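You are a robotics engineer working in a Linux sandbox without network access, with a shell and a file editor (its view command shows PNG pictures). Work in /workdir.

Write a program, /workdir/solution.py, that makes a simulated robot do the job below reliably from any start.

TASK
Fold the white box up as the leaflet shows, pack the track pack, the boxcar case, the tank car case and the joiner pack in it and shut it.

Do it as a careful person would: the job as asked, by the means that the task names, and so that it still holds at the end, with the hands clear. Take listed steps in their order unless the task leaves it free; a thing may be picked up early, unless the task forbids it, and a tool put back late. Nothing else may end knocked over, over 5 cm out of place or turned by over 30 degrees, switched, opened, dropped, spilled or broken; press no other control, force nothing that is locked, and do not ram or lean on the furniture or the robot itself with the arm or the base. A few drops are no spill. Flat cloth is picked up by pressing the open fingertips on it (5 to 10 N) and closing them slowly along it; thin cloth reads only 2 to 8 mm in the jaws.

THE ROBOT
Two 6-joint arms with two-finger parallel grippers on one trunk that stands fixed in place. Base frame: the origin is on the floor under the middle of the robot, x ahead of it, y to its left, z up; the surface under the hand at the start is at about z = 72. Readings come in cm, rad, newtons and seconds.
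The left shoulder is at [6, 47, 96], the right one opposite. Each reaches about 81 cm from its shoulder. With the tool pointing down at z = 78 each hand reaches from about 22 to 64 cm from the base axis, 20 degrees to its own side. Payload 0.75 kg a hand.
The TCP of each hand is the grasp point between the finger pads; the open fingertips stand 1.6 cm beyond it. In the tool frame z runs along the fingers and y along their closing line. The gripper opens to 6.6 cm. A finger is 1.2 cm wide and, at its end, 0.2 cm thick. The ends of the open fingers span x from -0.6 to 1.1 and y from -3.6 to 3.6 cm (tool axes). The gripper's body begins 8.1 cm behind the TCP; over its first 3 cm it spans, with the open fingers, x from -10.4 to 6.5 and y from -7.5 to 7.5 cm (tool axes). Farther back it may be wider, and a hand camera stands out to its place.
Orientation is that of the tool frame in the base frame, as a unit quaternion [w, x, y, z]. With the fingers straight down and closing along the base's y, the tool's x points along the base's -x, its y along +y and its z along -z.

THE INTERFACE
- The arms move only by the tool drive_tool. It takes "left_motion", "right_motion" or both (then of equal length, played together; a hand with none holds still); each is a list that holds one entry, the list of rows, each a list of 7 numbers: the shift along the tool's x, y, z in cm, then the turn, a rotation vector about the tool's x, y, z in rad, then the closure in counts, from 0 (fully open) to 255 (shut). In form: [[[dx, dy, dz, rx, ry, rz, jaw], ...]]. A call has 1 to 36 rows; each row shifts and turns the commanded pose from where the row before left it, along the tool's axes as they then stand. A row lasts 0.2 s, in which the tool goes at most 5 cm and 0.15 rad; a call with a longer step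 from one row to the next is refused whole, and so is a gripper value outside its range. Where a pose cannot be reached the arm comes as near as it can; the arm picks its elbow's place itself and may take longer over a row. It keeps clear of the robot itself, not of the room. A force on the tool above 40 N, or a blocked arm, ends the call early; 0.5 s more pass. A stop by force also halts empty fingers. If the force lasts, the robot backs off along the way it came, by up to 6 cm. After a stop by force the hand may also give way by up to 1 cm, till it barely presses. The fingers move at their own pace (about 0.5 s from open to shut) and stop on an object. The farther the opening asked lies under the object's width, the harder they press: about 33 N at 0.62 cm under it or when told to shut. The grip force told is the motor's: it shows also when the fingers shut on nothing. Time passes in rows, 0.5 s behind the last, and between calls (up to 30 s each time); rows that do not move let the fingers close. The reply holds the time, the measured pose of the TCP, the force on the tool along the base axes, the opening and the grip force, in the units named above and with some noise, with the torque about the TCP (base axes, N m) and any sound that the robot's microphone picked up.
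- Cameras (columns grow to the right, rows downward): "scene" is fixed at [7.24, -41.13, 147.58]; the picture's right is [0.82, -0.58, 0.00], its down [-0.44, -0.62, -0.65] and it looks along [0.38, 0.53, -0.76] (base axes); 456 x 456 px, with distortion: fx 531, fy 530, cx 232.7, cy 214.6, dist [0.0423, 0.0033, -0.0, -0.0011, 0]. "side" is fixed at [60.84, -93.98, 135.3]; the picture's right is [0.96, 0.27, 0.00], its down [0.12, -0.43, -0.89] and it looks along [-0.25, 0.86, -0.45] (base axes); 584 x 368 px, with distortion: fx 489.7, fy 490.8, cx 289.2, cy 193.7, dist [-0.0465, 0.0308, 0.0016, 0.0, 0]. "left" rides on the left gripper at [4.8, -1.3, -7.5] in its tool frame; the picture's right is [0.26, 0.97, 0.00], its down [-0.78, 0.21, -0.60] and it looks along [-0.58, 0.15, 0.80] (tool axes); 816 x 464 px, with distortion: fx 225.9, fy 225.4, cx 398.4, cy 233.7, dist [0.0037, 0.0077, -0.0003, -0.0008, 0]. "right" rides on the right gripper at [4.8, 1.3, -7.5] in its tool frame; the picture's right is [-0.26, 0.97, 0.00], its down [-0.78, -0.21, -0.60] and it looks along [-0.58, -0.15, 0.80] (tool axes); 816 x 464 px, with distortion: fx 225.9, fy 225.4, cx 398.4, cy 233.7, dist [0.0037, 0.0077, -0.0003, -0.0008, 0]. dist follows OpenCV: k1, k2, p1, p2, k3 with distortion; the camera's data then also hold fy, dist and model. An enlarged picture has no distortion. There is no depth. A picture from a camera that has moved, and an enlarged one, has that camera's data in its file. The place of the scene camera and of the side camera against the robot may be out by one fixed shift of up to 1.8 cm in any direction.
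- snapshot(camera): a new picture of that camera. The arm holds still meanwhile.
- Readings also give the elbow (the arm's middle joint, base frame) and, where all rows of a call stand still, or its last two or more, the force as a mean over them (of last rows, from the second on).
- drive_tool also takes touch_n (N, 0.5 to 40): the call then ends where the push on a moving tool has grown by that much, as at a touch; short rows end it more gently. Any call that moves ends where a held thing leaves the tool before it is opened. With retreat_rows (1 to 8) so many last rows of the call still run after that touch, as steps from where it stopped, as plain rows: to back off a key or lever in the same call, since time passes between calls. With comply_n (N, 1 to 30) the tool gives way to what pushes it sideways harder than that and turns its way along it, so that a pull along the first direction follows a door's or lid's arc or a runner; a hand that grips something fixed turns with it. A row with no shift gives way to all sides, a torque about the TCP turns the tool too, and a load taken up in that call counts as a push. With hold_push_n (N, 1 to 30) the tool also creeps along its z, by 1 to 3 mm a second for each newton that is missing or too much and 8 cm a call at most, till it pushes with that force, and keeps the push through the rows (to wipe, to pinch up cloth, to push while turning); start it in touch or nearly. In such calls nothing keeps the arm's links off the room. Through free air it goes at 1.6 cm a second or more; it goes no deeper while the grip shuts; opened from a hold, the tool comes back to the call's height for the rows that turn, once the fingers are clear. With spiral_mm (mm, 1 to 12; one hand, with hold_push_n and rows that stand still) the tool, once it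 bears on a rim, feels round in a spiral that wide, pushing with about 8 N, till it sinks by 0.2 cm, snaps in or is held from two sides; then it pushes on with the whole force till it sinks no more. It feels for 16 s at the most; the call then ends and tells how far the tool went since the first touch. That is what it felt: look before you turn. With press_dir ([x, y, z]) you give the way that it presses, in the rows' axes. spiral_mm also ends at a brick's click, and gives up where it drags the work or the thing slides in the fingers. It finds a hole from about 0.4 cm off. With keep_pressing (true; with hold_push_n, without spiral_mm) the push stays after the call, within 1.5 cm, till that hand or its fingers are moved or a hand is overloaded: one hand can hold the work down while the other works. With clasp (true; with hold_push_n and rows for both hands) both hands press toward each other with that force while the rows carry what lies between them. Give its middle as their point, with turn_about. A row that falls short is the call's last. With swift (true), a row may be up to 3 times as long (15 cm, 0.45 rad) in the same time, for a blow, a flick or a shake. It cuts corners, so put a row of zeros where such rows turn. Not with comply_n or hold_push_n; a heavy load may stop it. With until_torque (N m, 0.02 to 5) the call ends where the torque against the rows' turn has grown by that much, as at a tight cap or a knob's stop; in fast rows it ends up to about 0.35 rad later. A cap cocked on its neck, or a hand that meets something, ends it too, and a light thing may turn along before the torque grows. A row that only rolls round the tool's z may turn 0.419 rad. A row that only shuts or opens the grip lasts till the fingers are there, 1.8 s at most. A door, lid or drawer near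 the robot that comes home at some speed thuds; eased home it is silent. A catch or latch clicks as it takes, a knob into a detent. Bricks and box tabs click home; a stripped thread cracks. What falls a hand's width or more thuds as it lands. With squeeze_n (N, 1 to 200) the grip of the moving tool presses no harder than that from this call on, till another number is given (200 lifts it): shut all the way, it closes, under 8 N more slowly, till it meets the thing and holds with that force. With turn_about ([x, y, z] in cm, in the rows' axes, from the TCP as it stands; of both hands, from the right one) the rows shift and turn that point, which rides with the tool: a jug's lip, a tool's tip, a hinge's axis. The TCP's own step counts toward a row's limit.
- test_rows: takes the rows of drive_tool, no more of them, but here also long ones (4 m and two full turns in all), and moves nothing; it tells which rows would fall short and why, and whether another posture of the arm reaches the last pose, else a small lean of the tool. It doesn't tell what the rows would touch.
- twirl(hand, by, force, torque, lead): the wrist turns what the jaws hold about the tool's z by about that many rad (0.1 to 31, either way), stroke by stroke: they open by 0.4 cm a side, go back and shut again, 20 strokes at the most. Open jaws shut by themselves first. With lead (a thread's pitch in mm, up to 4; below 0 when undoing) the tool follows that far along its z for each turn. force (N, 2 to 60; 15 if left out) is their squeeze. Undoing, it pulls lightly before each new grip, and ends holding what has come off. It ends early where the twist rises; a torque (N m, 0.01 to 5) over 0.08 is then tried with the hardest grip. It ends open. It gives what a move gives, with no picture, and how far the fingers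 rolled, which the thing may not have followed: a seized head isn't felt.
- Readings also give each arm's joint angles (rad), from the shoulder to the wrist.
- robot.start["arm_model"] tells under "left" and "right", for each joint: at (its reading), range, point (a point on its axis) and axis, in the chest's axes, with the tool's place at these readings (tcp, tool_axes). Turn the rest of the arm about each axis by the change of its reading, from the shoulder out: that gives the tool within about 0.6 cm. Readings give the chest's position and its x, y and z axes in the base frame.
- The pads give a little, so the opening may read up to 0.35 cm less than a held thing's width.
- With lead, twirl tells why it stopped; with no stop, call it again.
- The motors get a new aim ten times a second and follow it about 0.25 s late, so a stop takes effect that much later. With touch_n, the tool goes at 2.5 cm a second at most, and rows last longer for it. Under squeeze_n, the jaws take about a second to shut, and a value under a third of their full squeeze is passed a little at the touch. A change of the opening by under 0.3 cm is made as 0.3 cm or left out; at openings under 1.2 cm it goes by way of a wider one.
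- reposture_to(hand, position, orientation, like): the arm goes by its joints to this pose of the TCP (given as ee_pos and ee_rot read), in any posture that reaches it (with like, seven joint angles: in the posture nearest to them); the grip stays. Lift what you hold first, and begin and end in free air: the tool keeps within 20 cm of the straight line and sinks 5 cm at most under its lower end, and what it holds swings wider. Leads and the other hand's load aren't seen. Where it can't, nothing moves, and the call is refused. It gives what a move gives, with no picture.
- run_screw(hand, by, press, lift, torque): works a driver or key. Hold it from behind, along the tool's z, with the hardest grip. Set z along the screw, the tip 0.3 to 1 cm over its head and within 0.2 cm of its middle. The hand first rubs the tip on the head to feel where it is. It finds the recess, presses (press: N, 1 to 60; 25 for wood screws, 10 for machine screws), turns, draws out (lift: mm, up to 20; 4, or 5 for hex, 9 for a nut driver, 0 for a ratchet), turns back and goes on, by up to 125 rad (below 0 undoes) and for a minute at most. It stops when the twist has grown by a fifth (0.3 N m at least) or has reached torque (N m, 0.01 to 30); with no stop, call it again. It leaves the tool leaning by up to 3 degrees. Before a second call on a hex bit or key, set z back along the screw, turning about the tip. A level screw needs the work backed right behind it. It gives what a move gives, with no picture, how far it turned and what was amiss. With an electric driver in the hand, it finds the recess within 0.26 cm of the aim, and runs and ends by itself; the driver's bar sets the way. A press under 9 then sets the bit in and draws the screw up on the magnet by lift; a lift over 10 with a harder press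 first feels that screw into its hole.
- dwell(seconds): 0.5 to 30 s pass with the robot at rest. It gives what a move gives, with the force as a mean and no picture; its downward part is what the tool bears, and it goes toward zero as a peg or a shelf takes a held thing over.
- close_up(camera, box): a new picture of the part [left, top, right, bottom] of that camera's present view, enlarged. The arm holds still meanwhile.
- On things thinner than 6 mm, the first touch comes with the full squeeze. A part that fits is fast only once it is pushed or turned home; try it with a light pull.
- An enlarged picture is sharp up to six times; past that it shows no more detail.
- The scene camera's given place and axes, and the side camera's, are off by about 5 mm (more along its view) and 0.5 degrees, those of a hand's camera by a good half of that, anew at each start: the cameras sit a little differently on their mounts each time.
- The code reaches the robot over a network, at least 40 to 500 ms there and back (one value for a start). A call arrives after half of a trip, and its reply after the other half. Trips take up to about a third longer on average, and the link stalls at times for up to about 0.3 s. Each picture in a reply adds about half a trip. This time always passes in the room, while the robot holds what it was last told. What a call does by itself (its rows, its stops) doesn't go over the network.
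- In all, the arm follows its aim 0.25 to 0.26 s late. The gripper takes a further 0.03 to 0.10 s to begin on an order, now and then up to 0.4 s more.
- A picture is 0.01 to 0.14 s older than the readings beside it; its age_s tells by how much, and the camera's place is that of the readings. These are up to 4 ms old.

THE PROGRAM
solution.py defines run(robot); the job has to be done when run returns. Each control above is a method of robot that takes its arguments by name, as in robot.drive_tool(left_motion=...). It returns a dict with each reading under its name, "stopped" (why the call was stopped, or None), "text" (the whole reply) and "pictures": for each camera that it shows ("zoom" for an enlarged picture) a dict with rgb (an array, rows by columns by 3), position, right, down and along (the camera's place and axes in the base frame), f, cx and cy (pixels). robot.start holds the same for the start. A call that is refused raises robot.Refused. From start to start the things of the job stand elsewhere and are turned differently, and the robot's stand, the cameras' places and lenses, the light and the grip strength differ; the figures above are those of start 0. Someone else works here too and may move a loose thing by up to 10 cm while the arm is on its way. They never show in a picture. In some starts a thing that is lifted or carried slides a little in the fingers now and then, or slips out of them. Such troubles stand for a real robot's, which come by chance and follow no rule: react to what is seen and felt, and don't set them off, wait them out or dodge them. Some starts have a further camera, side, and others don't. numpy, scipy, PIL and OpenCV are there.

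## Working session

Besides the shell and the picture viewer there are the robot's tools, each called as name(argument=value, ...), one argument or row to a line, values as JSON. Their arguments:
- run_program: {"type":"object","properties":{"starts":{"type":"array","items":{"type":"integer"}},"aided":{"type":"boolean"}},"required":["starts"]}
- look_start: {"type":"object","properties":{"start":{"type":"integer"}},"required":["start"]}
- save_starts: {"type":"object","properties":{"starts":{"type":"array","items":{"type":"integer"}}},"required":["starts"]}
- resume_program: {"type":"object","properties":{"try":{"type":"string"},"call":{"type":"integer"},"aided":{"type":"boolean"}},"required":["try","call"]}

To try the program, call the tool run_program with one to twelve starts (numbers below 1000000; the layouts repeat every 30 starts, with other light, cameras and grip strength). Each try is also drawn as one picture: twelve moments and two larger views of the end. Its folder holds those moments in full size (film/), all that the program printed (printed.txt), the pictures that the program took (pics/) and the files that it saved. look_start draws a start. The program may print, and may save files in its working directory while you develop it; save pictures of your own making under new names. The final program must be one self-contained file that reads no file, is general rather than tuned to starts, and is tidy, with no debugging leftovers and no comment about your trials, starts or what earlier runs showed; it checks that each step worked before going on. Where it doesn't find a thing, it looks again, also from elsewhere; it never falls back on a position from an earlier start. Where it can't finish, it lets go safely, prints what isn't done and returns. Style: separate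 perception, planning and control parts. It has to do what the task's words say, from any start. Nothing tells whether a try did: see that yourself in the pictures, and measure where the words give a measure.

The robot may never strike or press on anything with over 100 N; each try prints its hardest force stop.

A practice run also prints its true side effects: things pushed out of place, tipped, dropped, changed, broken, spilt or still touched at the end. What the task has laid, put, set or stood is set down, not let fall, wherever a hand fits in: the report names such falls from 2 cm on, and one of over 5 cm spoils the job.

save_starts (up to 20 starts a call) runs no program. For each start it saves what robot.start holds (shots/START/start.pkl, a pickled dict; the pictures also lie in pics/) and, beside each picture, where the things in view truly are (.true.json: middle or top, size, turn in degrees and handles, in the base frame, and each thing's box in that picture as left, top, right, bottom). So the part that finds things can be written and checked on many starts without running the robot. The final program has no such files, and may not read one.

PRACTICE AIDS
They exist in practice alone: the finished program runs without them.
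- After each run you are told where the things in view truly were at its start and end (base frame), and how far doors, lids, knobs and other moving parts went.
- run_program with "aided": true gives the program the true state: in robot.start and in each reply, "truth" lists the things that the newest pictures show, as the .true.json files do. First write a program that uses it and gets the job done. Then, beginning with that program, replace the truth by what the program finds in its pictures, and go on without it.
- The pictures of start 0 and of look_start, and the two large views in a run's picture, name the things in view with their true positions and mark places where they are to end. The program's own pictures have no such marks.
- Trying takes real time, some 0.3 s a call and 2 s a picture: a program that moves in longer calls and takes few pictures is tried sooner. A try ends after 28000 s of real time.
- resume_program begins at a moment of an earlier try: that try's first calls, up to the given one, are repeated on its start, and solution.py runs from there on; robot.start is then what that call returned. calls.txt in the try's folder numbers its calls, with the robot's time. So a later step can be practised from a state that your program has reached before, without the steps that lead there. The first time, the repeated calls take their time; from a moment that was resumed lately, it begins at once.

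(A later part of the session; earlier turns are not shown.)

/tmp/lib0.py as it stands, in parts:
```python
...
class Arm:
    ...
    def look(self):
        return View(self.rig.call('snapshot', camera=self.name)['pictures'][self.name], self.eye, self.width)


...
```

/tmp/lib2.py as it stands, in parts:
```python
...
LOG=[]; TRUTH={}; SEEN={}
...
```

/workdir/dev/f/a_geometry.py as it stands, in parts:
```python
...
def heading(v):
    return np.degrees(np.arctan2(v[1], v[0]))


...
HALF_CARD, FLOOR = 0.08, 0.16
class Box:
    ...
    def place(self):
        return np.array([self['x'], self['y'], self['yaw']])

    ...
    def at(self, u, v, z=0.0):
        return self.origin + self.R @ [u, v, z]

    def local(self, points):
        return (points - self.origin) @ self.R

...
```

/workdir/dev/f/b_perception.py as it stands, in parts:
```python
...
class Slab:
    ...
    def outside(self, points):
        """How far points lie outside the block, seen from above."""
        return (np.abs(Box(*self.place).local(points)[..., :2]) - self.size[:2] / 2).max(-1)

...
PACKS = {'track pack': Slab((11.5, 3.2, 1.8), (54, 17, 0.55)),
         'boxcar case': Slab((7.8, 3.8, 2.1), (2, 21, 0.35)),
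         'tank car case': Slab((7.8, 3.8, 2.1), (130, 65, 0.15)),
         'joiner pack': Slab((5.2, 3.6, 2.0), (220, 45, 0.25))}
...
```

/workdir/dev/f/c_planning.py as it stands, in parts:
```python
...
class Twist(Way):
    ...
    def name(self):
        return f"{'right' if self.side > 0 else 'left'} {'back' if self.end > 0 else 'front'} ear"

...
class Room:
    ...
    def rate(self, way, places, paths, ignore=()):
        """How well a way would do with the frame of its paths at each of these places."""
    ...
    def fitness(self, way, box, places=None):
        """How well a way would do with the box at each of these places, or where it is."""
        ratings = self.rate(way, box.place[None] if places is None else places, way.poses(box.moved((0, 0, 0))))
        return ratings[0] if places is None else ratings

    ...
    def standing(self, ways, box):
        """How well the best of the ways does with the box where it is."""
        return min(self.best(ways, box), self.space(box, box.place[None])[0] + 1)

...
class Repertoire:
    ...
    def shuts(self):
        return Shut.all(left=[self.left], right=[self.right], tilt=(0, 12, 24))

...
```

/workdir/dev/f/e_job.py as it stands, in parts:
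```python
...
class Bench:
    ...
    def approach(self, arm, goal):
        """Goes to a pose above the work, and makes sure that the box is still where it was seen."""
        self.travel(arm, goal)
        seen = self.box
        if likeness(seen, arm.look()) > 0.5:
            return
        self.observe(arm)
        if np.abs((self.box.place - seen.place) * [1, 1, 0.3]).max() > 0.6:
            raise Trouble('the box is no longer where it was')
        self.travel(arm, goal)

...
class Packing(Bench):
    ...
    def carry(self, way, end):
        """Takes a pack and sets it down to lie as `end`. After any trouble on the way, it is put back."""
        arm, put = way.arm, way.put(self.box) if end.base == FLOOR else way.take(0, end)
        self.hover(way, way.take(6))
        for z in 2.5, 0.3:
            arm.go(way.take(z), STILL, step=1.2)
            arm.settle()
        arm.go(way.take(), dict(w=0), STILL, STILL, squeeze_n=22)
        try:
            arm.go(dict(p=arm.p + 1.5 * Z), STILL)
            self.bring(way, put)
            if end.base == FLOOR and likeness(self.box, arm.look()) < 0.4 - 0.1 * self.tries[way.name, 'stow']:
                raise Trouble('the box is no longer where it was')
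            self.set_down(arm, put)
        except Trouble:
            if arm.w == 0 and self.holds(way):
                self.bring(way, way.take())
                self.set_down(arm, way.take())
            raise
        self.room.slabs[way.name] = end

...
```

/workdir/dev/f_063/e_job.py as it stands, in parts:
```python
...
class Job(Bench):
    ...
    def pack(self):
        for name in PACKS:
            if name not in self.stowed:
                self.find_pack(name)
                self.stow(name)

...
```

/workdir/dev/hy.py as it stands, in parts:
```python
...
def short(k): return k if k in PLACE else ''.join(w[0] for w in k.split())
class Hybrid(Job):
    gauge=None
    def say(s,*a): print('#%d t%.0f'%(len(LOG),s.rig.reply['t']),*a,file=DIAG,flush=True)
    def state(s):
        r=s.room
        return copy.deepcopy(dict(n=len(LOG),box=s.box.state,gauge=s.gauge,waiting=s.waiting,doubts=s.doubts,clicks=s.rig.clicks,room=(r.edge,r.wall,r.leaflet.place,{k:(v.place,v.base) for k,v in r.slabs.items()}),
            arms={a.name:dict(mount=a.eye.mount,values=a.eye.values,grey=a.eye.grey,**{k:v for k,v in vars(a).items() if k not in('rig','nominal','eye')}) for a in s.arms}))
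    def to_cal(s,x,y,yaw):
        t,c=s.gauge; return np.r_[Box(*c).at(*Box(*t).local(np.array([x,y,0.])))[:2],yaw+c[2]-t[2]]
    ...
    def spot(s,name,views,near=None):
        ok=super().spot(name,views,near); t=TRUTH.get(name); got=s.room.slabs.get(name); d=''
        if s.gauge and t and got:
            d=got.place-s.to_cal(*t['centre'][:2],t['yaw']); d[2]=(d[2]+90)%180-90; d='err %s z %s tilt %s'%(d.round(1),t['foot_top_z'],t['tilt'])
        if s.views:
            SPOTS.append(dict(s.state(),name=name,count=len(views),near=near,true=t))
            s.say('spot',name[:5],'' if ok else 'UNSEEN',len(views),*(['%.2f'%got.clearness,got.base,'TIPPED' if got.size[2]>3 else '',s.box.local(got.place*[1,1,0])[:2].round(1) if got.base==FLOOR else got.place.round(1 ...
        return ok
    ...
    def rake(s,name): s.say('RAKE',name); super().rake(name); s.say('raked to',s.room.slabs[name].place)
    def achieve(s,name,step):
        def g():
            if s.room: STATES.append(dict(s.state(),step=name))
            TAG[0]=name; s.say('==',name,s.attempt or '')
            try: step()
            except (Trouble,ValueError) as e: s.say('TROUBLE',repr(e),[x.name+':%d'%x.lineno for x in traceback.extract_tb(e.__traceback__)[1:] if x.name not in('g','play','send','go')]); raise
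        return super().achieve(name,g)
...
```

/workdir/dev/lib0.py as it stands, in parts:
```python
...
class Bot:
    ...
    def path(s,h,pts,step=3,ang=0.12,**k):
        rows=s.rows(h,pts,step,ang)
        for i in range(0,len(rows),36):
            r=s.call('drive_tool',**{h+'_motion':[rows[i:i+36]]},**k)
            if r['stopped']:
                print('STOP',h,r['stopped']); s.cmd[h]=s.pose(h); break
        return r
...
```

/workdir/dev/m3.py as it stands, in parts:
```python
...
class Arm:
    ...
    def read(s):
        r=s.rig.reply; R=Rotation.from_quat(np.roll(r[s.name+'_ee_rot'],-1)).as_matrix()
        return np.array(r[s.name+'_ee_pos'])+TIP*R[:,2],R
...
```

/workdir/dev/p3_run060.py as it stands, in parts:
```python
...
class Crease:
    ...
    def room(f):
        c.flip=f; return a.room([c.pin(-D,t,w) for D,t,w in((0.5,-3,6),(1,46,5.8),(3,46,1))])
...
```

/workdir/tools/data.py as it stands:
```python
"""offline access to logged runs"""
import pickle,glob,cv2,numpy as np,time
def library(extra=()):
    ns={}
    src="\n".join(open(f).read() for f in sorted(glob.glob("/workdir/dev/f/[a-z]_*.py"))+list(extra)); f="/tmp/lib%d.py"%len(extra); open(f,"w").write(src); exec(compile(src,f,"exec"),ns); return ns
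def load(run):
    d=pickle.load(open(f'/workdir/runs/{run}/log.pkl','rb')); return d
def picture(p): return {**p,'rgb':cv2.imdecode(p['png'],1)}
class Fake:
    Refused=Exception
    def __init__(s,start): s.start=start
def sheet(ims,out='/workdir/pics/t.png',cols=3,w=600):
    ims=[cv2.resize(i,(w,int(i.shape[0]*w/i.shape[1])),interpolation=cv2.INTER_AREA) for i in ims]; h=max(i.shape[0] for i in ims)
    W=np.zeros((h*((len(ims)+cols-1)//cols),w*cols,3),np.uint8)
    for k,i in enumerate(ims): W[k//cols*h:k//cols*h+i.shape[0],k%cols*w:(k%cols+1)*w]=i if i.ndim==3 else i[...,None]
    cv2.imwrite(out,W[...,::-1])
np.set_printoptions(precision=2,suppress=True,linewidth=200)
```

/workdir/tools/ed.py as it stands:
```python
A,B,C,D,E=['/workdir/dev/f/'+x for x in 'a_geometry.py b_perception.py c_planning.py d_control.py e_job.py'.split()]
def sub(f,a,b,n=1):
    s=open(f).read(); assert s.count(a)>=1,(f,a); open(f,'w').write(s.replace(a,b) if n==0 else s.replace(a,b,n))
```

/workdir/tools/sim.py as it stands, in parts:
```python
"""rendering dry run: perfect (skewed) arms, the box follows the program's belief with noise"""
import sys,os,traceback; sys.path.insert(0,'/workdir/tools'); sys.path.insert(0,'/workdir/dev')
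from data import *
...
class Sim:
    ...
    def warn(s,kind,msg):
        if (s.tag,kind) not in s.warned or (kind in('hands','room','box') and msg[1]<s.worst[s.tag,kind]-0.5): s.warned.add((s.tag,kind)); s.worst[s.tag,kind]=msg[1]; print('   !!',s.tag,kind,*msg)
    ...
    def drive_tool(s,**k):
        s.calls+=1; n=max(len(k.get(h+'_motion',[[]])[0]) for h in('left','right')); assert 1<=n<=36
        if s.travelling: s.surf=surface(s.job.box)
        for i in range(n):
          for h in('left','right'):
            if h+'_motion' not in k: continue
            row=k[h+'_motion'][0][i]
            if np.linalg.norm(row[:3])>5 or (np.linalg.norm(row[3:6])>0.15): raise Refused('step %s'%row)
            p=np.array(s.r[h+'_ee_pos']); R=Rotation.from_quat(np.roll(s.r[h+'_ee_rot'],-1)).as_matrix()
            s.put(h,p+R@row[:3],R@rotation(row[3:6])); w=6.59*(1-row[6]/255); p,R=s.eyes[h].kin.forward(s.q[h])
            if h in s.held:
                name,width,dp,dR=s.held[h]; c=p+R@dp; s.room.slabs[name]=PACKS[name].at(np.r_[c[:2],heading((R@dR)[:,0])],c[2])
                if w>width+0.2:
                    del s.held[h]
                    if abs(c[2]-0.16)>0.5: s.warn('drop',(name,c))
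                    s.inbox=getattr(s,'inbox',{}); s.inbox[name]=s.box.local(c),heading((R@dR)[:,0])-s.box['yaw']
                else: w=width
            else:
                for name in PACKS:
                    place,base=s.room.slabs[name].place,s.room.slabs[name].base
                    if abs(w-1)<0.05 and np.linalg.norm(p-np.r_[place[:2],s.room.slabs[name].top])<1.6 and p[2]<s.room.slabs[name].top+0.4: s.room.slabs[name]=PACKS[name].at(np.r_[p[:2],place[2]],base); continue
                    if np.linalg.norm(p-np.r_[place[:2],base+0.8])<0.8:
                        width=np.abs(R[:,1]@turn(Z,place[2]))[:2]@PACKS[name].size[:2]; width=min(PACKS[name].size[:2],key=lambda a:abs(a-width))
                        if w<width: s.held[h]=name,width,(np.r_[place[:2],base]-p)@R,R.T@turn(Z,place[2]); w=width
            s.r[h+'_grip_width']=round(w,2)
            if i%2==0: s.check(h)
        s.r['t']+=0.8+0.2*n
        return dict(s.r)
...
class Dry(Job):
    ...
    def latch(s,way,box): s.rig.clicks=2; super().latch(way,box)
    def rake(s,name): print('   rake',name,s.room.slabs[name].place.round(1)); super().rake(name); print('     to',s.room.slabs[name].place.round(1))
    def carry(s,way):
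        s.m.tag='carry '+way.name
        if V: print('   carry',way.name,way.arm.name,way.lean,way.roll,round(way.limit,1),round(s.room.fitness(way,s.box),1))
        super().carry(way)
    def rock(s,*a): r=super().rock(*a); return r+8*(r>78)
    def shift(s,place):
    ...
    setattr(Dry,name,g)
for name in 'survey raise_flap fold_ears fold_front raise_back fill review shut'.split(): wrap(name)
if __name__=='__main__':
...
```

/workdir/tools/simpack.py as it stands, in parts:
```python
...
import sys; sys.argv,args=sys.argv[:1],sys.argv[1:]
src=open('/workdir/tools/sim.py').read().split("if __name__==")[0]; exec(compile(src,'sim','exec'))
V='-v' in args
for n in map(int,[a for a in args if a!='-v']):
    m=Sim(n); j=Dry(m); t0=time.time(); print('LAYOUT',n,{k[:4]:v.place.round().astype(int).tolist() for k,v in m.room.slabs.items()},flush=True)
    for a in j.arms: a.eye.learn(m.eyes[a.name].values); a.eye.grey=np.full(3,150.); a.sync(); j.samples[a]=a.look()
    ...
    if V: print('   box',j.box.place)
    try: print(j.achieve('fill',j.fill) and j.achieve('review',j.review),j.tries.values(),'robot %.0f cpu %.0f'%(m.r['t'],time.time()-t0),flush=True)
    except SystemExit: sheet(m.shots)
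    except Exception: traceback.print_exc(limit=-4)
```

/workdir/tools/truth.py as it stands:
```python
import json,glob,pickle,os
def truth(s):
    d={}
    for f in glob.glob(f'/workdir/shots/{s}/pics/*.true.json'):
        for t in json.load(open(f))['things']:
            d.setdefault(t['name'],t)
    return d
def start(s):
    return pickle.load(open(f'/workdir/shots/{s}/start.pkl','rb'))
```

```bash
cd /workdir; python3 - <<'E'
import sys; sys.path.insert(0,'/workdir/tools')
from ed import *
sub(E,"if likeness(seen, arm.look()) > 0.5:","if likeness(seen, arm.look()) > 0.37:")
sub(E,"< 0.4 - 0.1 * self.tries[way.name, 'stow']","< 0.36 - 0.06 * self.tries[way.name, 'stow']")
f='/workdir/tools/sim.py'; s=open(f).read()
a=s.index("    def rake(s,name)"); b=s.index("    def rock(s,*a)")
sub(f,s[a:b],'''    def rake(s,way,end): print('   rake',way.name,way.arm.name,way.pack.place.round(1),end.place.round(1)); super().rake(way,end)
    def carry(s,way,end):
        s.m.tag='carry '+way.name
        if V or end.base!=FLOOR: print('   carry' if end.base==FLOOR else '   RELAY',way.name[:5],way.arm.name,way.lean,way.roll,round(way.limit,1),*((round(s.room.fitness(way,s.box),1),way.spot) if end.base==FLOOR else (way.pack.place.round(),end.place.round(),end.base)))
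        super().carry(way,end)
''')
sub(f,"fill review shut","fill shut")
sub(f,'''                    if abs(c[2]-0.16)>0.5: s.warn('drop',(name,c))
                    s.inbox=getattr(s,'inbox',{}); s.inbox[name]=s.box.local(c),heading((R@dR)[:,0])-s.box['yaw']''','''                    s.inbox=getattr(s,'inbox',{}); s.inbox.pop(name,0)
                    if np.abs(s.box.local(c)[:2]).max()<9: base=0.16; s.inbox[name]=s.box.local(c),heading((R@dR)[:,0])-s.box['yaw']
                    else: base=0.6*(s.room.slabs['board'].outside(c)<0)
                    if abs(c[2]-base)>0.4: s.warn('drop',(name,c))
                    s.room.slabs[name]=PACKS[name].at(s.room.slabs[name].place,base)''')
f='/workdir/tools/simpack.py'
sub(f,"j.achieve('fill',j.fill) and j.achieve('review',j.review),j.tries.values(),","j.achieve('fill',j.fill),'shut %.1f'%j.room.standing(j.ways.shuts(),j.box),j.box.place.round(),{k[0][:2]+k[1][:3]:v for k,v in j.tries.items()},")
sub(f,",{k[:4]:v.place.round().astype(int).tolist() for k,v in m.room.slabs.items()}","")
f='/workdir/dev/hy.py'; s=open(f).read()
a=s.index("    def carry(s,way)"); b=s.index("    def achieve(")
sub(f,s[a:b],'''    def carry(s,way,end): s.say('carry' if end.base==FLOOR else 'RELAY',way.name,way.arm.name,way.lean,way.roll,'%.1f'%way.limit,*(('%.1f'%s.room.fitness(way,s.box),way.spot) if end.base==FLOOR else (end.place,end.base))); super().carry(way,end)
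    def rake(s,way,end): s.say('RAKE',way.name,way.arm.name,way.pack.place,end.place); super().rake(way,end)
    def drag(s,way,path,pinned): s.say('drag',pinned); super().drag(way,path,pinned)
    def tuck_in(s,way,box): s.say('tuck tilt',way.tilt,'%.1f'%s.room.fitness(way,box)); super().tuck_in(way,box)
''')
sub(f,"waiting=s.waiting,","")
sub(f,"t=TRUTH.get(name)","t=TRUTH.get(name.replace('board','packing board'))")
sub(f,"class Hybrid(Job):","""_likeness=likeness
def likeness(box,view):
    r=_likeness(box,view)
    if r<0.4: print('#%d likeness %.2f'%(len(LOG),r),file=DIAG,flush=True)
    return r
class Hybrid(Job):""")
E
(python3 tools/simpack.py 14 22 16 -v > /tmp/a.txt 2>&1 &  python3 tools/simpack.py 29 17 21 -v > /tmp/b.txt 2>&1; wait); grep -hv "^   obs" /tmp/a.txt /tmp/b.txt | cut -c1-170
```

```text
LAYOUT 14
   box [30.  17.5  5. ]
fill robot 15 cpu 16 [30.  17.5  5. ]
Traceback (most recent call last):
  File "/tmp/lib0.py", line 2252, in <genexpr>
    for name, (kind, rating, deed) in ((name, option) for name in names for option in self.options(name)):
                                                                                      ~~~~~~~~~~~~^^^^^^
  File "/tmp/lib0.py", line 2236, in options
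    pack, grasps, room = self.room.slabs[name], self.grasps(name), self.room.holding(self.box)
                                                ~~~~~~~~~~~^^^^^^
  File "/tmp/lib0.py", line 2155, in grasps
    way.limit = room.access(way)[0]
                ~~~~~~~~~~~^^^^^
  File "/tmp/lib0.py", line 1200, in access
    return self.rate(way, middle + moves, [(way.arm, goals)], ['board', way.name, 'box' * (way.pack.base == FLOOR)])
                                                                                  ~~~~~~^~~~~~~~~~~~~~~~~~~~~~~~~~
TypeError: can't multiply sequence by non-int of type 'numpy.bool'
LAYOUT 22
   box [41.5 13.  15. ]
fill robot 16 cpu 18 [41.5 13.  15. ]
Traceback (most recent call last):
  File "/tmp/lib0.py", line 2252, in <genexpr>
    for name, (kind, rating, deed) in ((name, option) for name in names for option in self.options(name)):
                                                                                      ~~~~~~~~~~~~^^^^^^
  File "/tmp/lib0.py", line 2236, in options
    pack, grasps, room = self.room.slabs[name], self.grasps(name), self.room.holding(self.box)
                                                ~~~~~~~~~~~^^^^^^
  File "/tmp/lib0.py", line 2155, in grasps
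    way.limit = room.access(way)[0]
                ~~~~~~~~~~~^^^^^
  File "/tmp/lib0.py", line 1200, in access
    return self.rate(way, middle + moves, [(way.arm, goals)], ['board', way.name, 'box' * (way.pack.base == FLOOR)])
                                                                                  ~~~~~~^~~~~~~~~~~~~~~~~~~~~~~~~~
TypeError: can't multiply sequence by non-int of type 'numpy.bool'
LAYOUT 16
   box [40. 12. 10.]
fill robot 19 cpu 12 [40. 12. 10.]
Traceback (most recent call last):
  File "/tmp/lib0.py", line 2252, in <genexpr>
    for name, (kind, rating, deed) in ((name, option) for name in names for option in self.options(name)):
                                                                                      ~~~~~~~~~~~~^^^^^^
  File "/tmp/lib0.py", line 2236, in options
    pack, grasps, room = self.room.slabs[name], self.grasps(name), self.room.holding(self.box)
                                                ~~~~~~~~~~~^^^^^^
  File "/tmp/lib0.py", line 2155, in grasps
    way.limit = room.access(way)[0]
                ~~~~~~~~~~~^^^^^
  File "/tmp/lib0.py", line 1200, in access
    return self.rate(way, middle + moves, [(way.arm, goals)], ['board', way.name, 'box' * (way.pack.base == FLOOR)])
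                                                                                  ~~~~~~^~~~~~~~~~~~~~~~~~~~~~~~~~
TypeError: can't multiply sequence by non-int of type 'numpy.bool'
LAYOUT 29
   box [34.  17.5 10. ]
   shift [34.  17.5 10. ] [36.5 18.  17.5]
fill robot 58 cpu 22 [36.9 18.1 17.6]
Traceback (most recent call last):
  File "/tmp/lib0.py", line 2252, in <genexpr>
    for name, (kind, rating, deed) in ((name, option) for name in names for option in self.options(name)):
                                                                                      ~~~~~~~~~~~~^^^^^^
  File "/tmp/lib0.py", line 2236, in options
    pack, grasps, room = self.room.slabs[name], self.grasps(name), self.room.holding(self.box)
                                                ~~~~~~~~~~~^^^^^^
  File "/tmp/lib0.py", line 2155, in grasps
    way.limit = room.access(way)[0]
                ~~~~~~~~~~~^^^^^
  File "/tmp/lib0.py", line 1200, in access
    return self.rate(way, middle + moves, [(way.arm, goals)], ['board', way.name, 'box' * (way.pack.base == FLOOR)])
                                                                                  ~~~~~~^~~~~~~~~~~~~~~~~~~~~~~~~~
TypeError: can't multiply sequence by non-int of type 'numpy.bool'
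LAYOUT 17
   box [38.5 14.  15. ]
   shift [38.5 14.  15. ] [38.  13.5 17.5]
fill robot 61 cpu 21 [38.4 13.5 17.6]
Traceback (most recent call last):
  File "/tmp/lib0.py", line 2252, in <genexpr>
    for name, (kind, rating, deed) in ((name, option) for name in names for option in self.options(name)):
                                                                                      ~~~~~~~~~~~~^^^^^^
  File "/tmp/lib0.py", line 2236, in options
    pack, grasps, room = self.room.slabs[name], self.grasps(name), self.room.holding(self.box)
                                                ~~~~~~~~~~~^^^^^^
  File "/tmp/lib0.py", line 2155, in grasps
    way.limit = room.access(way)[0]
                ~~~~~~~~~~~^^^^^
  File "/tmp/lib0.py", line 1200, in access
    return self.rate(way, middle + moves, [(way.arm, goals)], ['board', way.name, 'box' * (way.pack.base == FLOOR)])
                                                                                  ~~~~~~^~~~~~~~~~~~~~~~~~~~~~~~~~
TypeError: can't multiply sequence by non-int of type 'numpy.bool'
LAYOUT 21
   box [38.5 12.   5. ]
   shift [38.5 12.   5. ] [38.5 12.  10. ]
fill robot 56 cpu 14 [38.2 11.7  9.5]
Traceback (most recent call last):
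  File "/tmp/lib0.py", line 2252, in <genexpr>
    for name, (kind, rating, deed) in ((name, option) for name in names for option in self.options(name)):
                                                                                      ~~~~~~~~~~~~^^^^^^
  File "/tmp/lib0.py", line 2236, in options
    pack, grasps, room = self.room.slabs[name], self.grasps(name), self.room.holding(self.box)
                                                ~~~~~~~~~~~^^^^^^
  File "/tmp/lib0.py", line 2155, in grasps
    way.limit = room.access(way)[0]
                ~~~~~~~~~~~^^^^^
  File "/tmp/lib0.py", line 1200, in access
    return self.rate(way, middle + moves, [(way.arm, goals)], ['board', way.name, 'box' * (way.pack.base == FLOOR)])
                                                                                  ~~~~~~^~~~~~~~~~~~~~~~~~~~~~~~~~
TypeError: can't multiply sequence by non-int of type 'numpy.bool'
```

```bash
cd /workdir; python3 - <<'E'
import sys; sys.path.insert(0,'/workdir/tools')
from ed import *
sub(C,"""        return self.rate(way, middle + moves, [(way.arm, goals)], ['board', way.name, 'box' * (way.pack.base == FLOOR)])""","""        ignore = self.slabs if way.pack.base == FLOOR else ['board', way.name]
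        return self.rate(way, middle + moves, [(way.arm, goals)], ignore)""")
sub('/workdir/tools/simpack.py','limit=-4','limit=-1')
E
timeout 100 python3 tools/simpack.py 14 -v 2>&1 | grep -v "^   obs" | cut -c1-170
```

```text
LAYOUT 14
```

```bash
cd /workdir; export OMP_NUM_THREADS=1 OPENBLAS_NUM_THREADS=1; (python3 -u tools/simpack.py 14 22 -v > /tmp/a.txt 2>&1 &  python3 -u tools/simpack.py 29 16 -v > /tmp/b.txt 2>&1; wait); grep -hv "^   obs" /tmp/a.txt /tmp/b.txt | cut -c1-170
```

```text
LAYOUT 14
   box [30.  17.5  5. ]
   RELAY boxca right 30 0 1.5 [55. -7. 74.] [ 31. -12. 119.] 0.0
   carry boxca left 30 0 1.6 1.6 [-0.15 -2.35]
   RELAY tank  right 30 0 1.9 [48. -4. 67.] [ 31. -12. -46.] 0.0
   carry tank  left 30 0 1.4 1.4 [ 4.9  -2.35]
   carry joine left 15 0 2.0 2.0 [2.4 4.5]
   rake track pack left [41.6 -2.2 73.4] [38.6 -2.2 73.4]
   rake track pack left [38.6 -2.3 73. ] [35.6 -2.3 73. ]
   rake track pack left [35.6 -2.3 73. ] [35.6  0.7 73. ]
   rake track pack left [35.6  0.7 73. ] [35.6 -2.3 73. ]
   rake track pack left [35.6 -2.3 73. ] [35.6  0.7 73. ]
   rake track pack left [35.6  0.7 73. ] [35.6 -2.3 73. ]
   rake track pack left [35.6 -2.3 73. ] [35.6  0.7 73. ]
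   rake track pack left [35.6  0.7 73. ] [35.6 -2.3 73. ]
   rake track pack left [35.6 -2.3 73. ] [35.6  0.7 73. ]
   rake track pack left [35.6  0.7 73. ] [35.6 -2.3 73. ]
   rake track pack left [35.6 -2.3 73. ] [35.6  0.7 73. ]
   rake track pack left [35.6  0.7 73. ] [35.6 -2.3 73. ]
   rake track pack left [35.6 -2.3 73. ] [35.6  0.7 73. ]
   rake track pack left [35.6  0.7 73. ] [35.6 -2.3 73. ]
   rake track pack left [35.6 -2.3 73. ] [35.6  0.7 73. ]
Traceback (most recent call last):
  File "sim", line 161, in g
  File "/tmp/lib0.py", line 2292, in fill
    raise Trouble('the packs do not get into place')
Trouble: the packs do not get into place
carry joiner pack robot 1060 cpu 133 [29.  17.9  6.5]
Trying to fill: the packs do not get into place
   rake track pack left [35.6  0.7 73. ] [35.6 -2.3 73. ]
   rake track pack left [35.6 -2.3 73. ] [35.6  0.7 73. ]
   rake track pack left [35.6  0.7 73. ] [35.6 -2.3 73. ]
   rake track pack left [35.6 -2.3 73. ] [35.6  0.7 73. ]
   rake track pack left [35.6  0.7 73. ] [35.6 -2.3 73. ]
   rake track pack left [35.6 -2.3 73. ] [35.6  0.7 73. ]
   rake track pack left [35.6  0.7 73. ] [35.6 -2.3 73. ]
   rake track pack left [35.6 -2.3 73. ] [35.6  0.7 73. ]
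   rake track pack left [35.6  0.7 73. ] [35.6 -2.3 73. ]
   rake track pack left [35.6 -2.3 73. ] [35.6  0.7 73. ]
   rake track pack left [35.6  0.7 73. ] [35.6 -2.3 73. ]
   rake track pack left [35.6 -2.3 73. ] [35.6  0.7 73. ]
   rake track pack left [35.6  0.7 73. ] [35.6 -2.3 73. ]
   rake track pack left [35.6 -2.3 73. ] [35.6  0.7 73. ]
   rake track pack left [35.6  0.7 73. ] [35.6 -2.3 73. ]
   rake track pack left [35.6 -2.3 73. ] [35.6  0.7 73. ]
   rake track pack left [35.6  0.7 73. ] [35.6 -2.3 73. ]
   rake track pack left [35.6 -2.3 73. ] [35.6  0.7 73. ]
   rake track pack left [35.6  0.7 73. ] [35.6 -2.3 73. ]
   rake track pack left [35.6 -2.3 73. ] [35.6  0.7 73. ]
Traceback (most recent call last):
  File "sim", line 161, in g
  File "/tmp/lib0.py", line 2292, in fill
    raise Trouble('the packs do not get into place')
Trouble: the packs do not get into place
fill robot 1039 cpu 110 [28.9 17.6  6.2]
Trying to fill: the packs do not get into place
   rake track pack left [35.6  0.7 73. ] [35.6 -2.3 73. ]
   rake track pack left [35.6 -2.3 73. ] [35.6  0.7 73. ]
   rake track pack left [35.6  0.7 73. ] [35.6 -2.3 73. ]
   rake track pack left [35.6 -2.3 73. ] [35.6  0.7 73. ]
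   rake track pack left [35.6  0.7 73. ] [35.6 -2.3 73. ]
   rake track pack left [35.6 -2.3 73. ] [35.6  0.7 73. ]
   rake track pack left [35.6  0.7 73. ] [35.6 -2.3 73. ]
   rake track pack left [35.6 -2.3 73. ] [35.6  0.7 73. ]
   rake track pack left [35.6  0.7 73. ] [35.6 -2.3 73. ]
   rake track pack left [35.6 -2.3 73. ] [35.6  0.7 73. ]
   rake track pack left [35.6  0.7 73. ] [35.6 -2.3 73. ]
   rake track pack left [35.6 -2.3 73. ] [35.6  0.7 73. ]
   rake track pack left [35.6  0.7 73. ] [35.6 -2.3 73. ]
   rake track pack left [35.6 -2.3 73. ] [35.6  0.7 73. ]
   rake track pack left [35.6  0.7 73. ] [35.6 -2.3 73. ]
   rake track pack left [35.6 -2.3 73. ] [35.6  0.7 73. ]
   rake track pack left [35.6  0.7 73. ] [35.6 -2.3 73. ]
   rake track pack left [35.6 -2.3 73. ] [35.6  0.7 73. ]
   rake track pack left [35.6  0.7 73. ] [35.6 -2.3 73. ]
   rake track pack left [35.6 -2.3 73. ] [35.6  0.7 73. ]
Traceback (most recent call last):
  File "sim", line 161, in g
  File "/tmp/lib0.py", line 2292, in fill
    raise Trouble('the packs do not get into place')
Trouble: the packs do not get into place
Traceback (most recent call last):
  File "sim", line 161, in g
  File "/tmp/lib0.py", line 2292, in fill
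    raise Trouble('the packs do not get into place')
Trouble: the packs do not get into place
fill robot 1039 cpu 96 [28.7 17.7  6.1]
LAYOUT 22
   box [41.5 13.  15. ]
   carry boxca left -30 0 0.7 0.7 [-0.15 -2.35]
Traceback (most recent call last):
  File "sim", line 152, in carry
  File "/tmp/lib0.py", line 2220, in carry
    raise Trouble('the box is no longer where it was')
Trouble: the box is no longer where it was
carry boxcar case robot 77 cpu 23 [41.5 13.  15. ]
Trying to fill: the box is no longer where it was
   RELAY boxca right 30 0 1.6 [42. -5. 75.] [42. -4. 75.] 0.6
   carry boxca left -30 0 0.9 0.9 [-0.15 -2.35]
Traceback (most recent call last):
  File "sim", line 152, in carry
  File "/tmp/lib0.py", line 2220, in carry
    raise Trouble('the box is no longer where it was')
Trouble: the box is no longer where it was
carry boxcar case robot 112 cpu 29 [41.6 13.  14.8]
Trying to fill: the box is no longer where it was
   shift [41.5 12.8 16.2] [41. 13. 15.]
   rake boxcar case left [41.4 -4.6 74.5] [41.4 -1.6 74.5]
   RELAY boxca left 15 0 1.0 [41. -2. 74.] [ 56.  15. 164.] 0.0
   carry boxca left -15 0 1.7 1.7 [-0.15 -2.35]
   RELAY tank  right 30 0 2.0 [48. -7. 68.] [ 44.  -4. 113.] 0.6
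   carry tank  left -30 0 1.5 1.5 [ 4.9  -2.35]
Traceback (most recent call last):
  File "sim", line 152, in carry
  File "/tmp/lib0.py", line 2220, in carry
    raise Trouble('the box is no longer where it was')
Trouble: the box is no longer where it was
Traceback (most recent call last):
  File "sim", line 152, in carry
  File "/tmp/lib0.py", line 2220, in carry
    raise Trouble('the box is no longer where it was')
Trouble: the box is no longer where it was
carry tank car case robot 339 cpu 65 [41.1 13.1 14.1]
LAYOUT 29
   box [34.  17.5 10. ]
   shift [34.  17.5 10. ] [36.5 18.  17.5]
   carry track left 15 8 0.8 0.8 [-5.  0.]
   RELAY tank  right 0 0 1.8 [45. -9. 43.] [42. -2. 88.] 0.6
   carry tank  left 15 0 1.6 1.6 [ 4.9  -2.35]
Traceback (most recent call last):
  File "sim", line 152, in carry
  File "/tmp/lib0.py", line 2220, in carry
    raise Trouble('the box is no longer where it was')
Trouble: the box is no longer where it was
carry tank car case robot 218 cpu 42 [37.1 17.6 16.4]
Trying to fill: the box is no longer where it was
   carry tank  left 15 0 1.6 1.6 [ 4.9  -2.35]
Traceback (most recent call last):
  File "sim", line 152, in carry
  File "/tmp/lib0.py", line 2220, in carry
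    raise Trouble('the box is no longer where it was')
Trouble: the box is no longer where it was
carry tank car case robot 65 cpu 7 [36.8 17.3 17.6]
Trying to fill: the box is no longer where it was
   carry tank  left 15 0 1.6 1.6 [ 4.9  -2.35]
Traceback (most recent call last):
  File "sim", line 152, in carry
  File "/tmp/lib0.py", line 2220, in carry
    raise Trouble('the box is no longer where it was')
Trouble: the box is no longer where it was
Traceback (most recent call last):
  File "sim", line 152, in carry
  File "/tmp/lib0.py", line 2220, in carry
    raise Trouble('the box is no longer where it was')
Trouble: the box is no longer where it was
carry tank car case robot 66 cpu 7 [36.4 17.6 18.7]
LAYOUT 16
   box [40. 12. 10.]
   carry boxca left -30 0 1.3 1.2 [-0.15 -2.35]
Traceback (most recent call last):
  File "sim", line 152, in carry
  File "/tmp/lib0.py", line 2220, in carry
    raise Trouble('the box is no longer where it was')
Trouble: the box is no longer where it was
carry boxcar case robot 76 cpu 17 [40. 12. 10.]
Trying to fill: the box is no longer where it was
   carry boxca left -30 0 1.3 1.1 [-0.15 -2.35]
Traceback (most recent call last):
  File "sim", line 152, in carry
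  File "/tmp/lib0.py", line 2220, in carry
    raise Trouble('the box is no longer where it was')
Trouble: the box is no longer where it was
carry boxcar case robot 77 cpu 14 [40.1 12.4 10.4]
Trying to fill: the box is no longer where it was
   shift [40.2 12.1 10.2] [40. 12.  5.]
   carry boxca left -30 0 1.3 1.3 [-0.15 -2.35]
Traceback (most recent call last):
  File "sim", line 152, in carry
  File "/tmp/lib0.py", line 2220, in carry
    raise Trouble('the box is no longer where it was')
Trouble: the box is no longer where it was
Traceback (most recent call last):
  File "sim", line 152, in carry
  File "/tmp/lib0.py", line 2220, in carry
    raise Trouble('the box is no longer where it was')
Trouble: the box is no longer where it was
carry boxcar case robot 107 cpu 16 [39.8 11.9  4.7]
```

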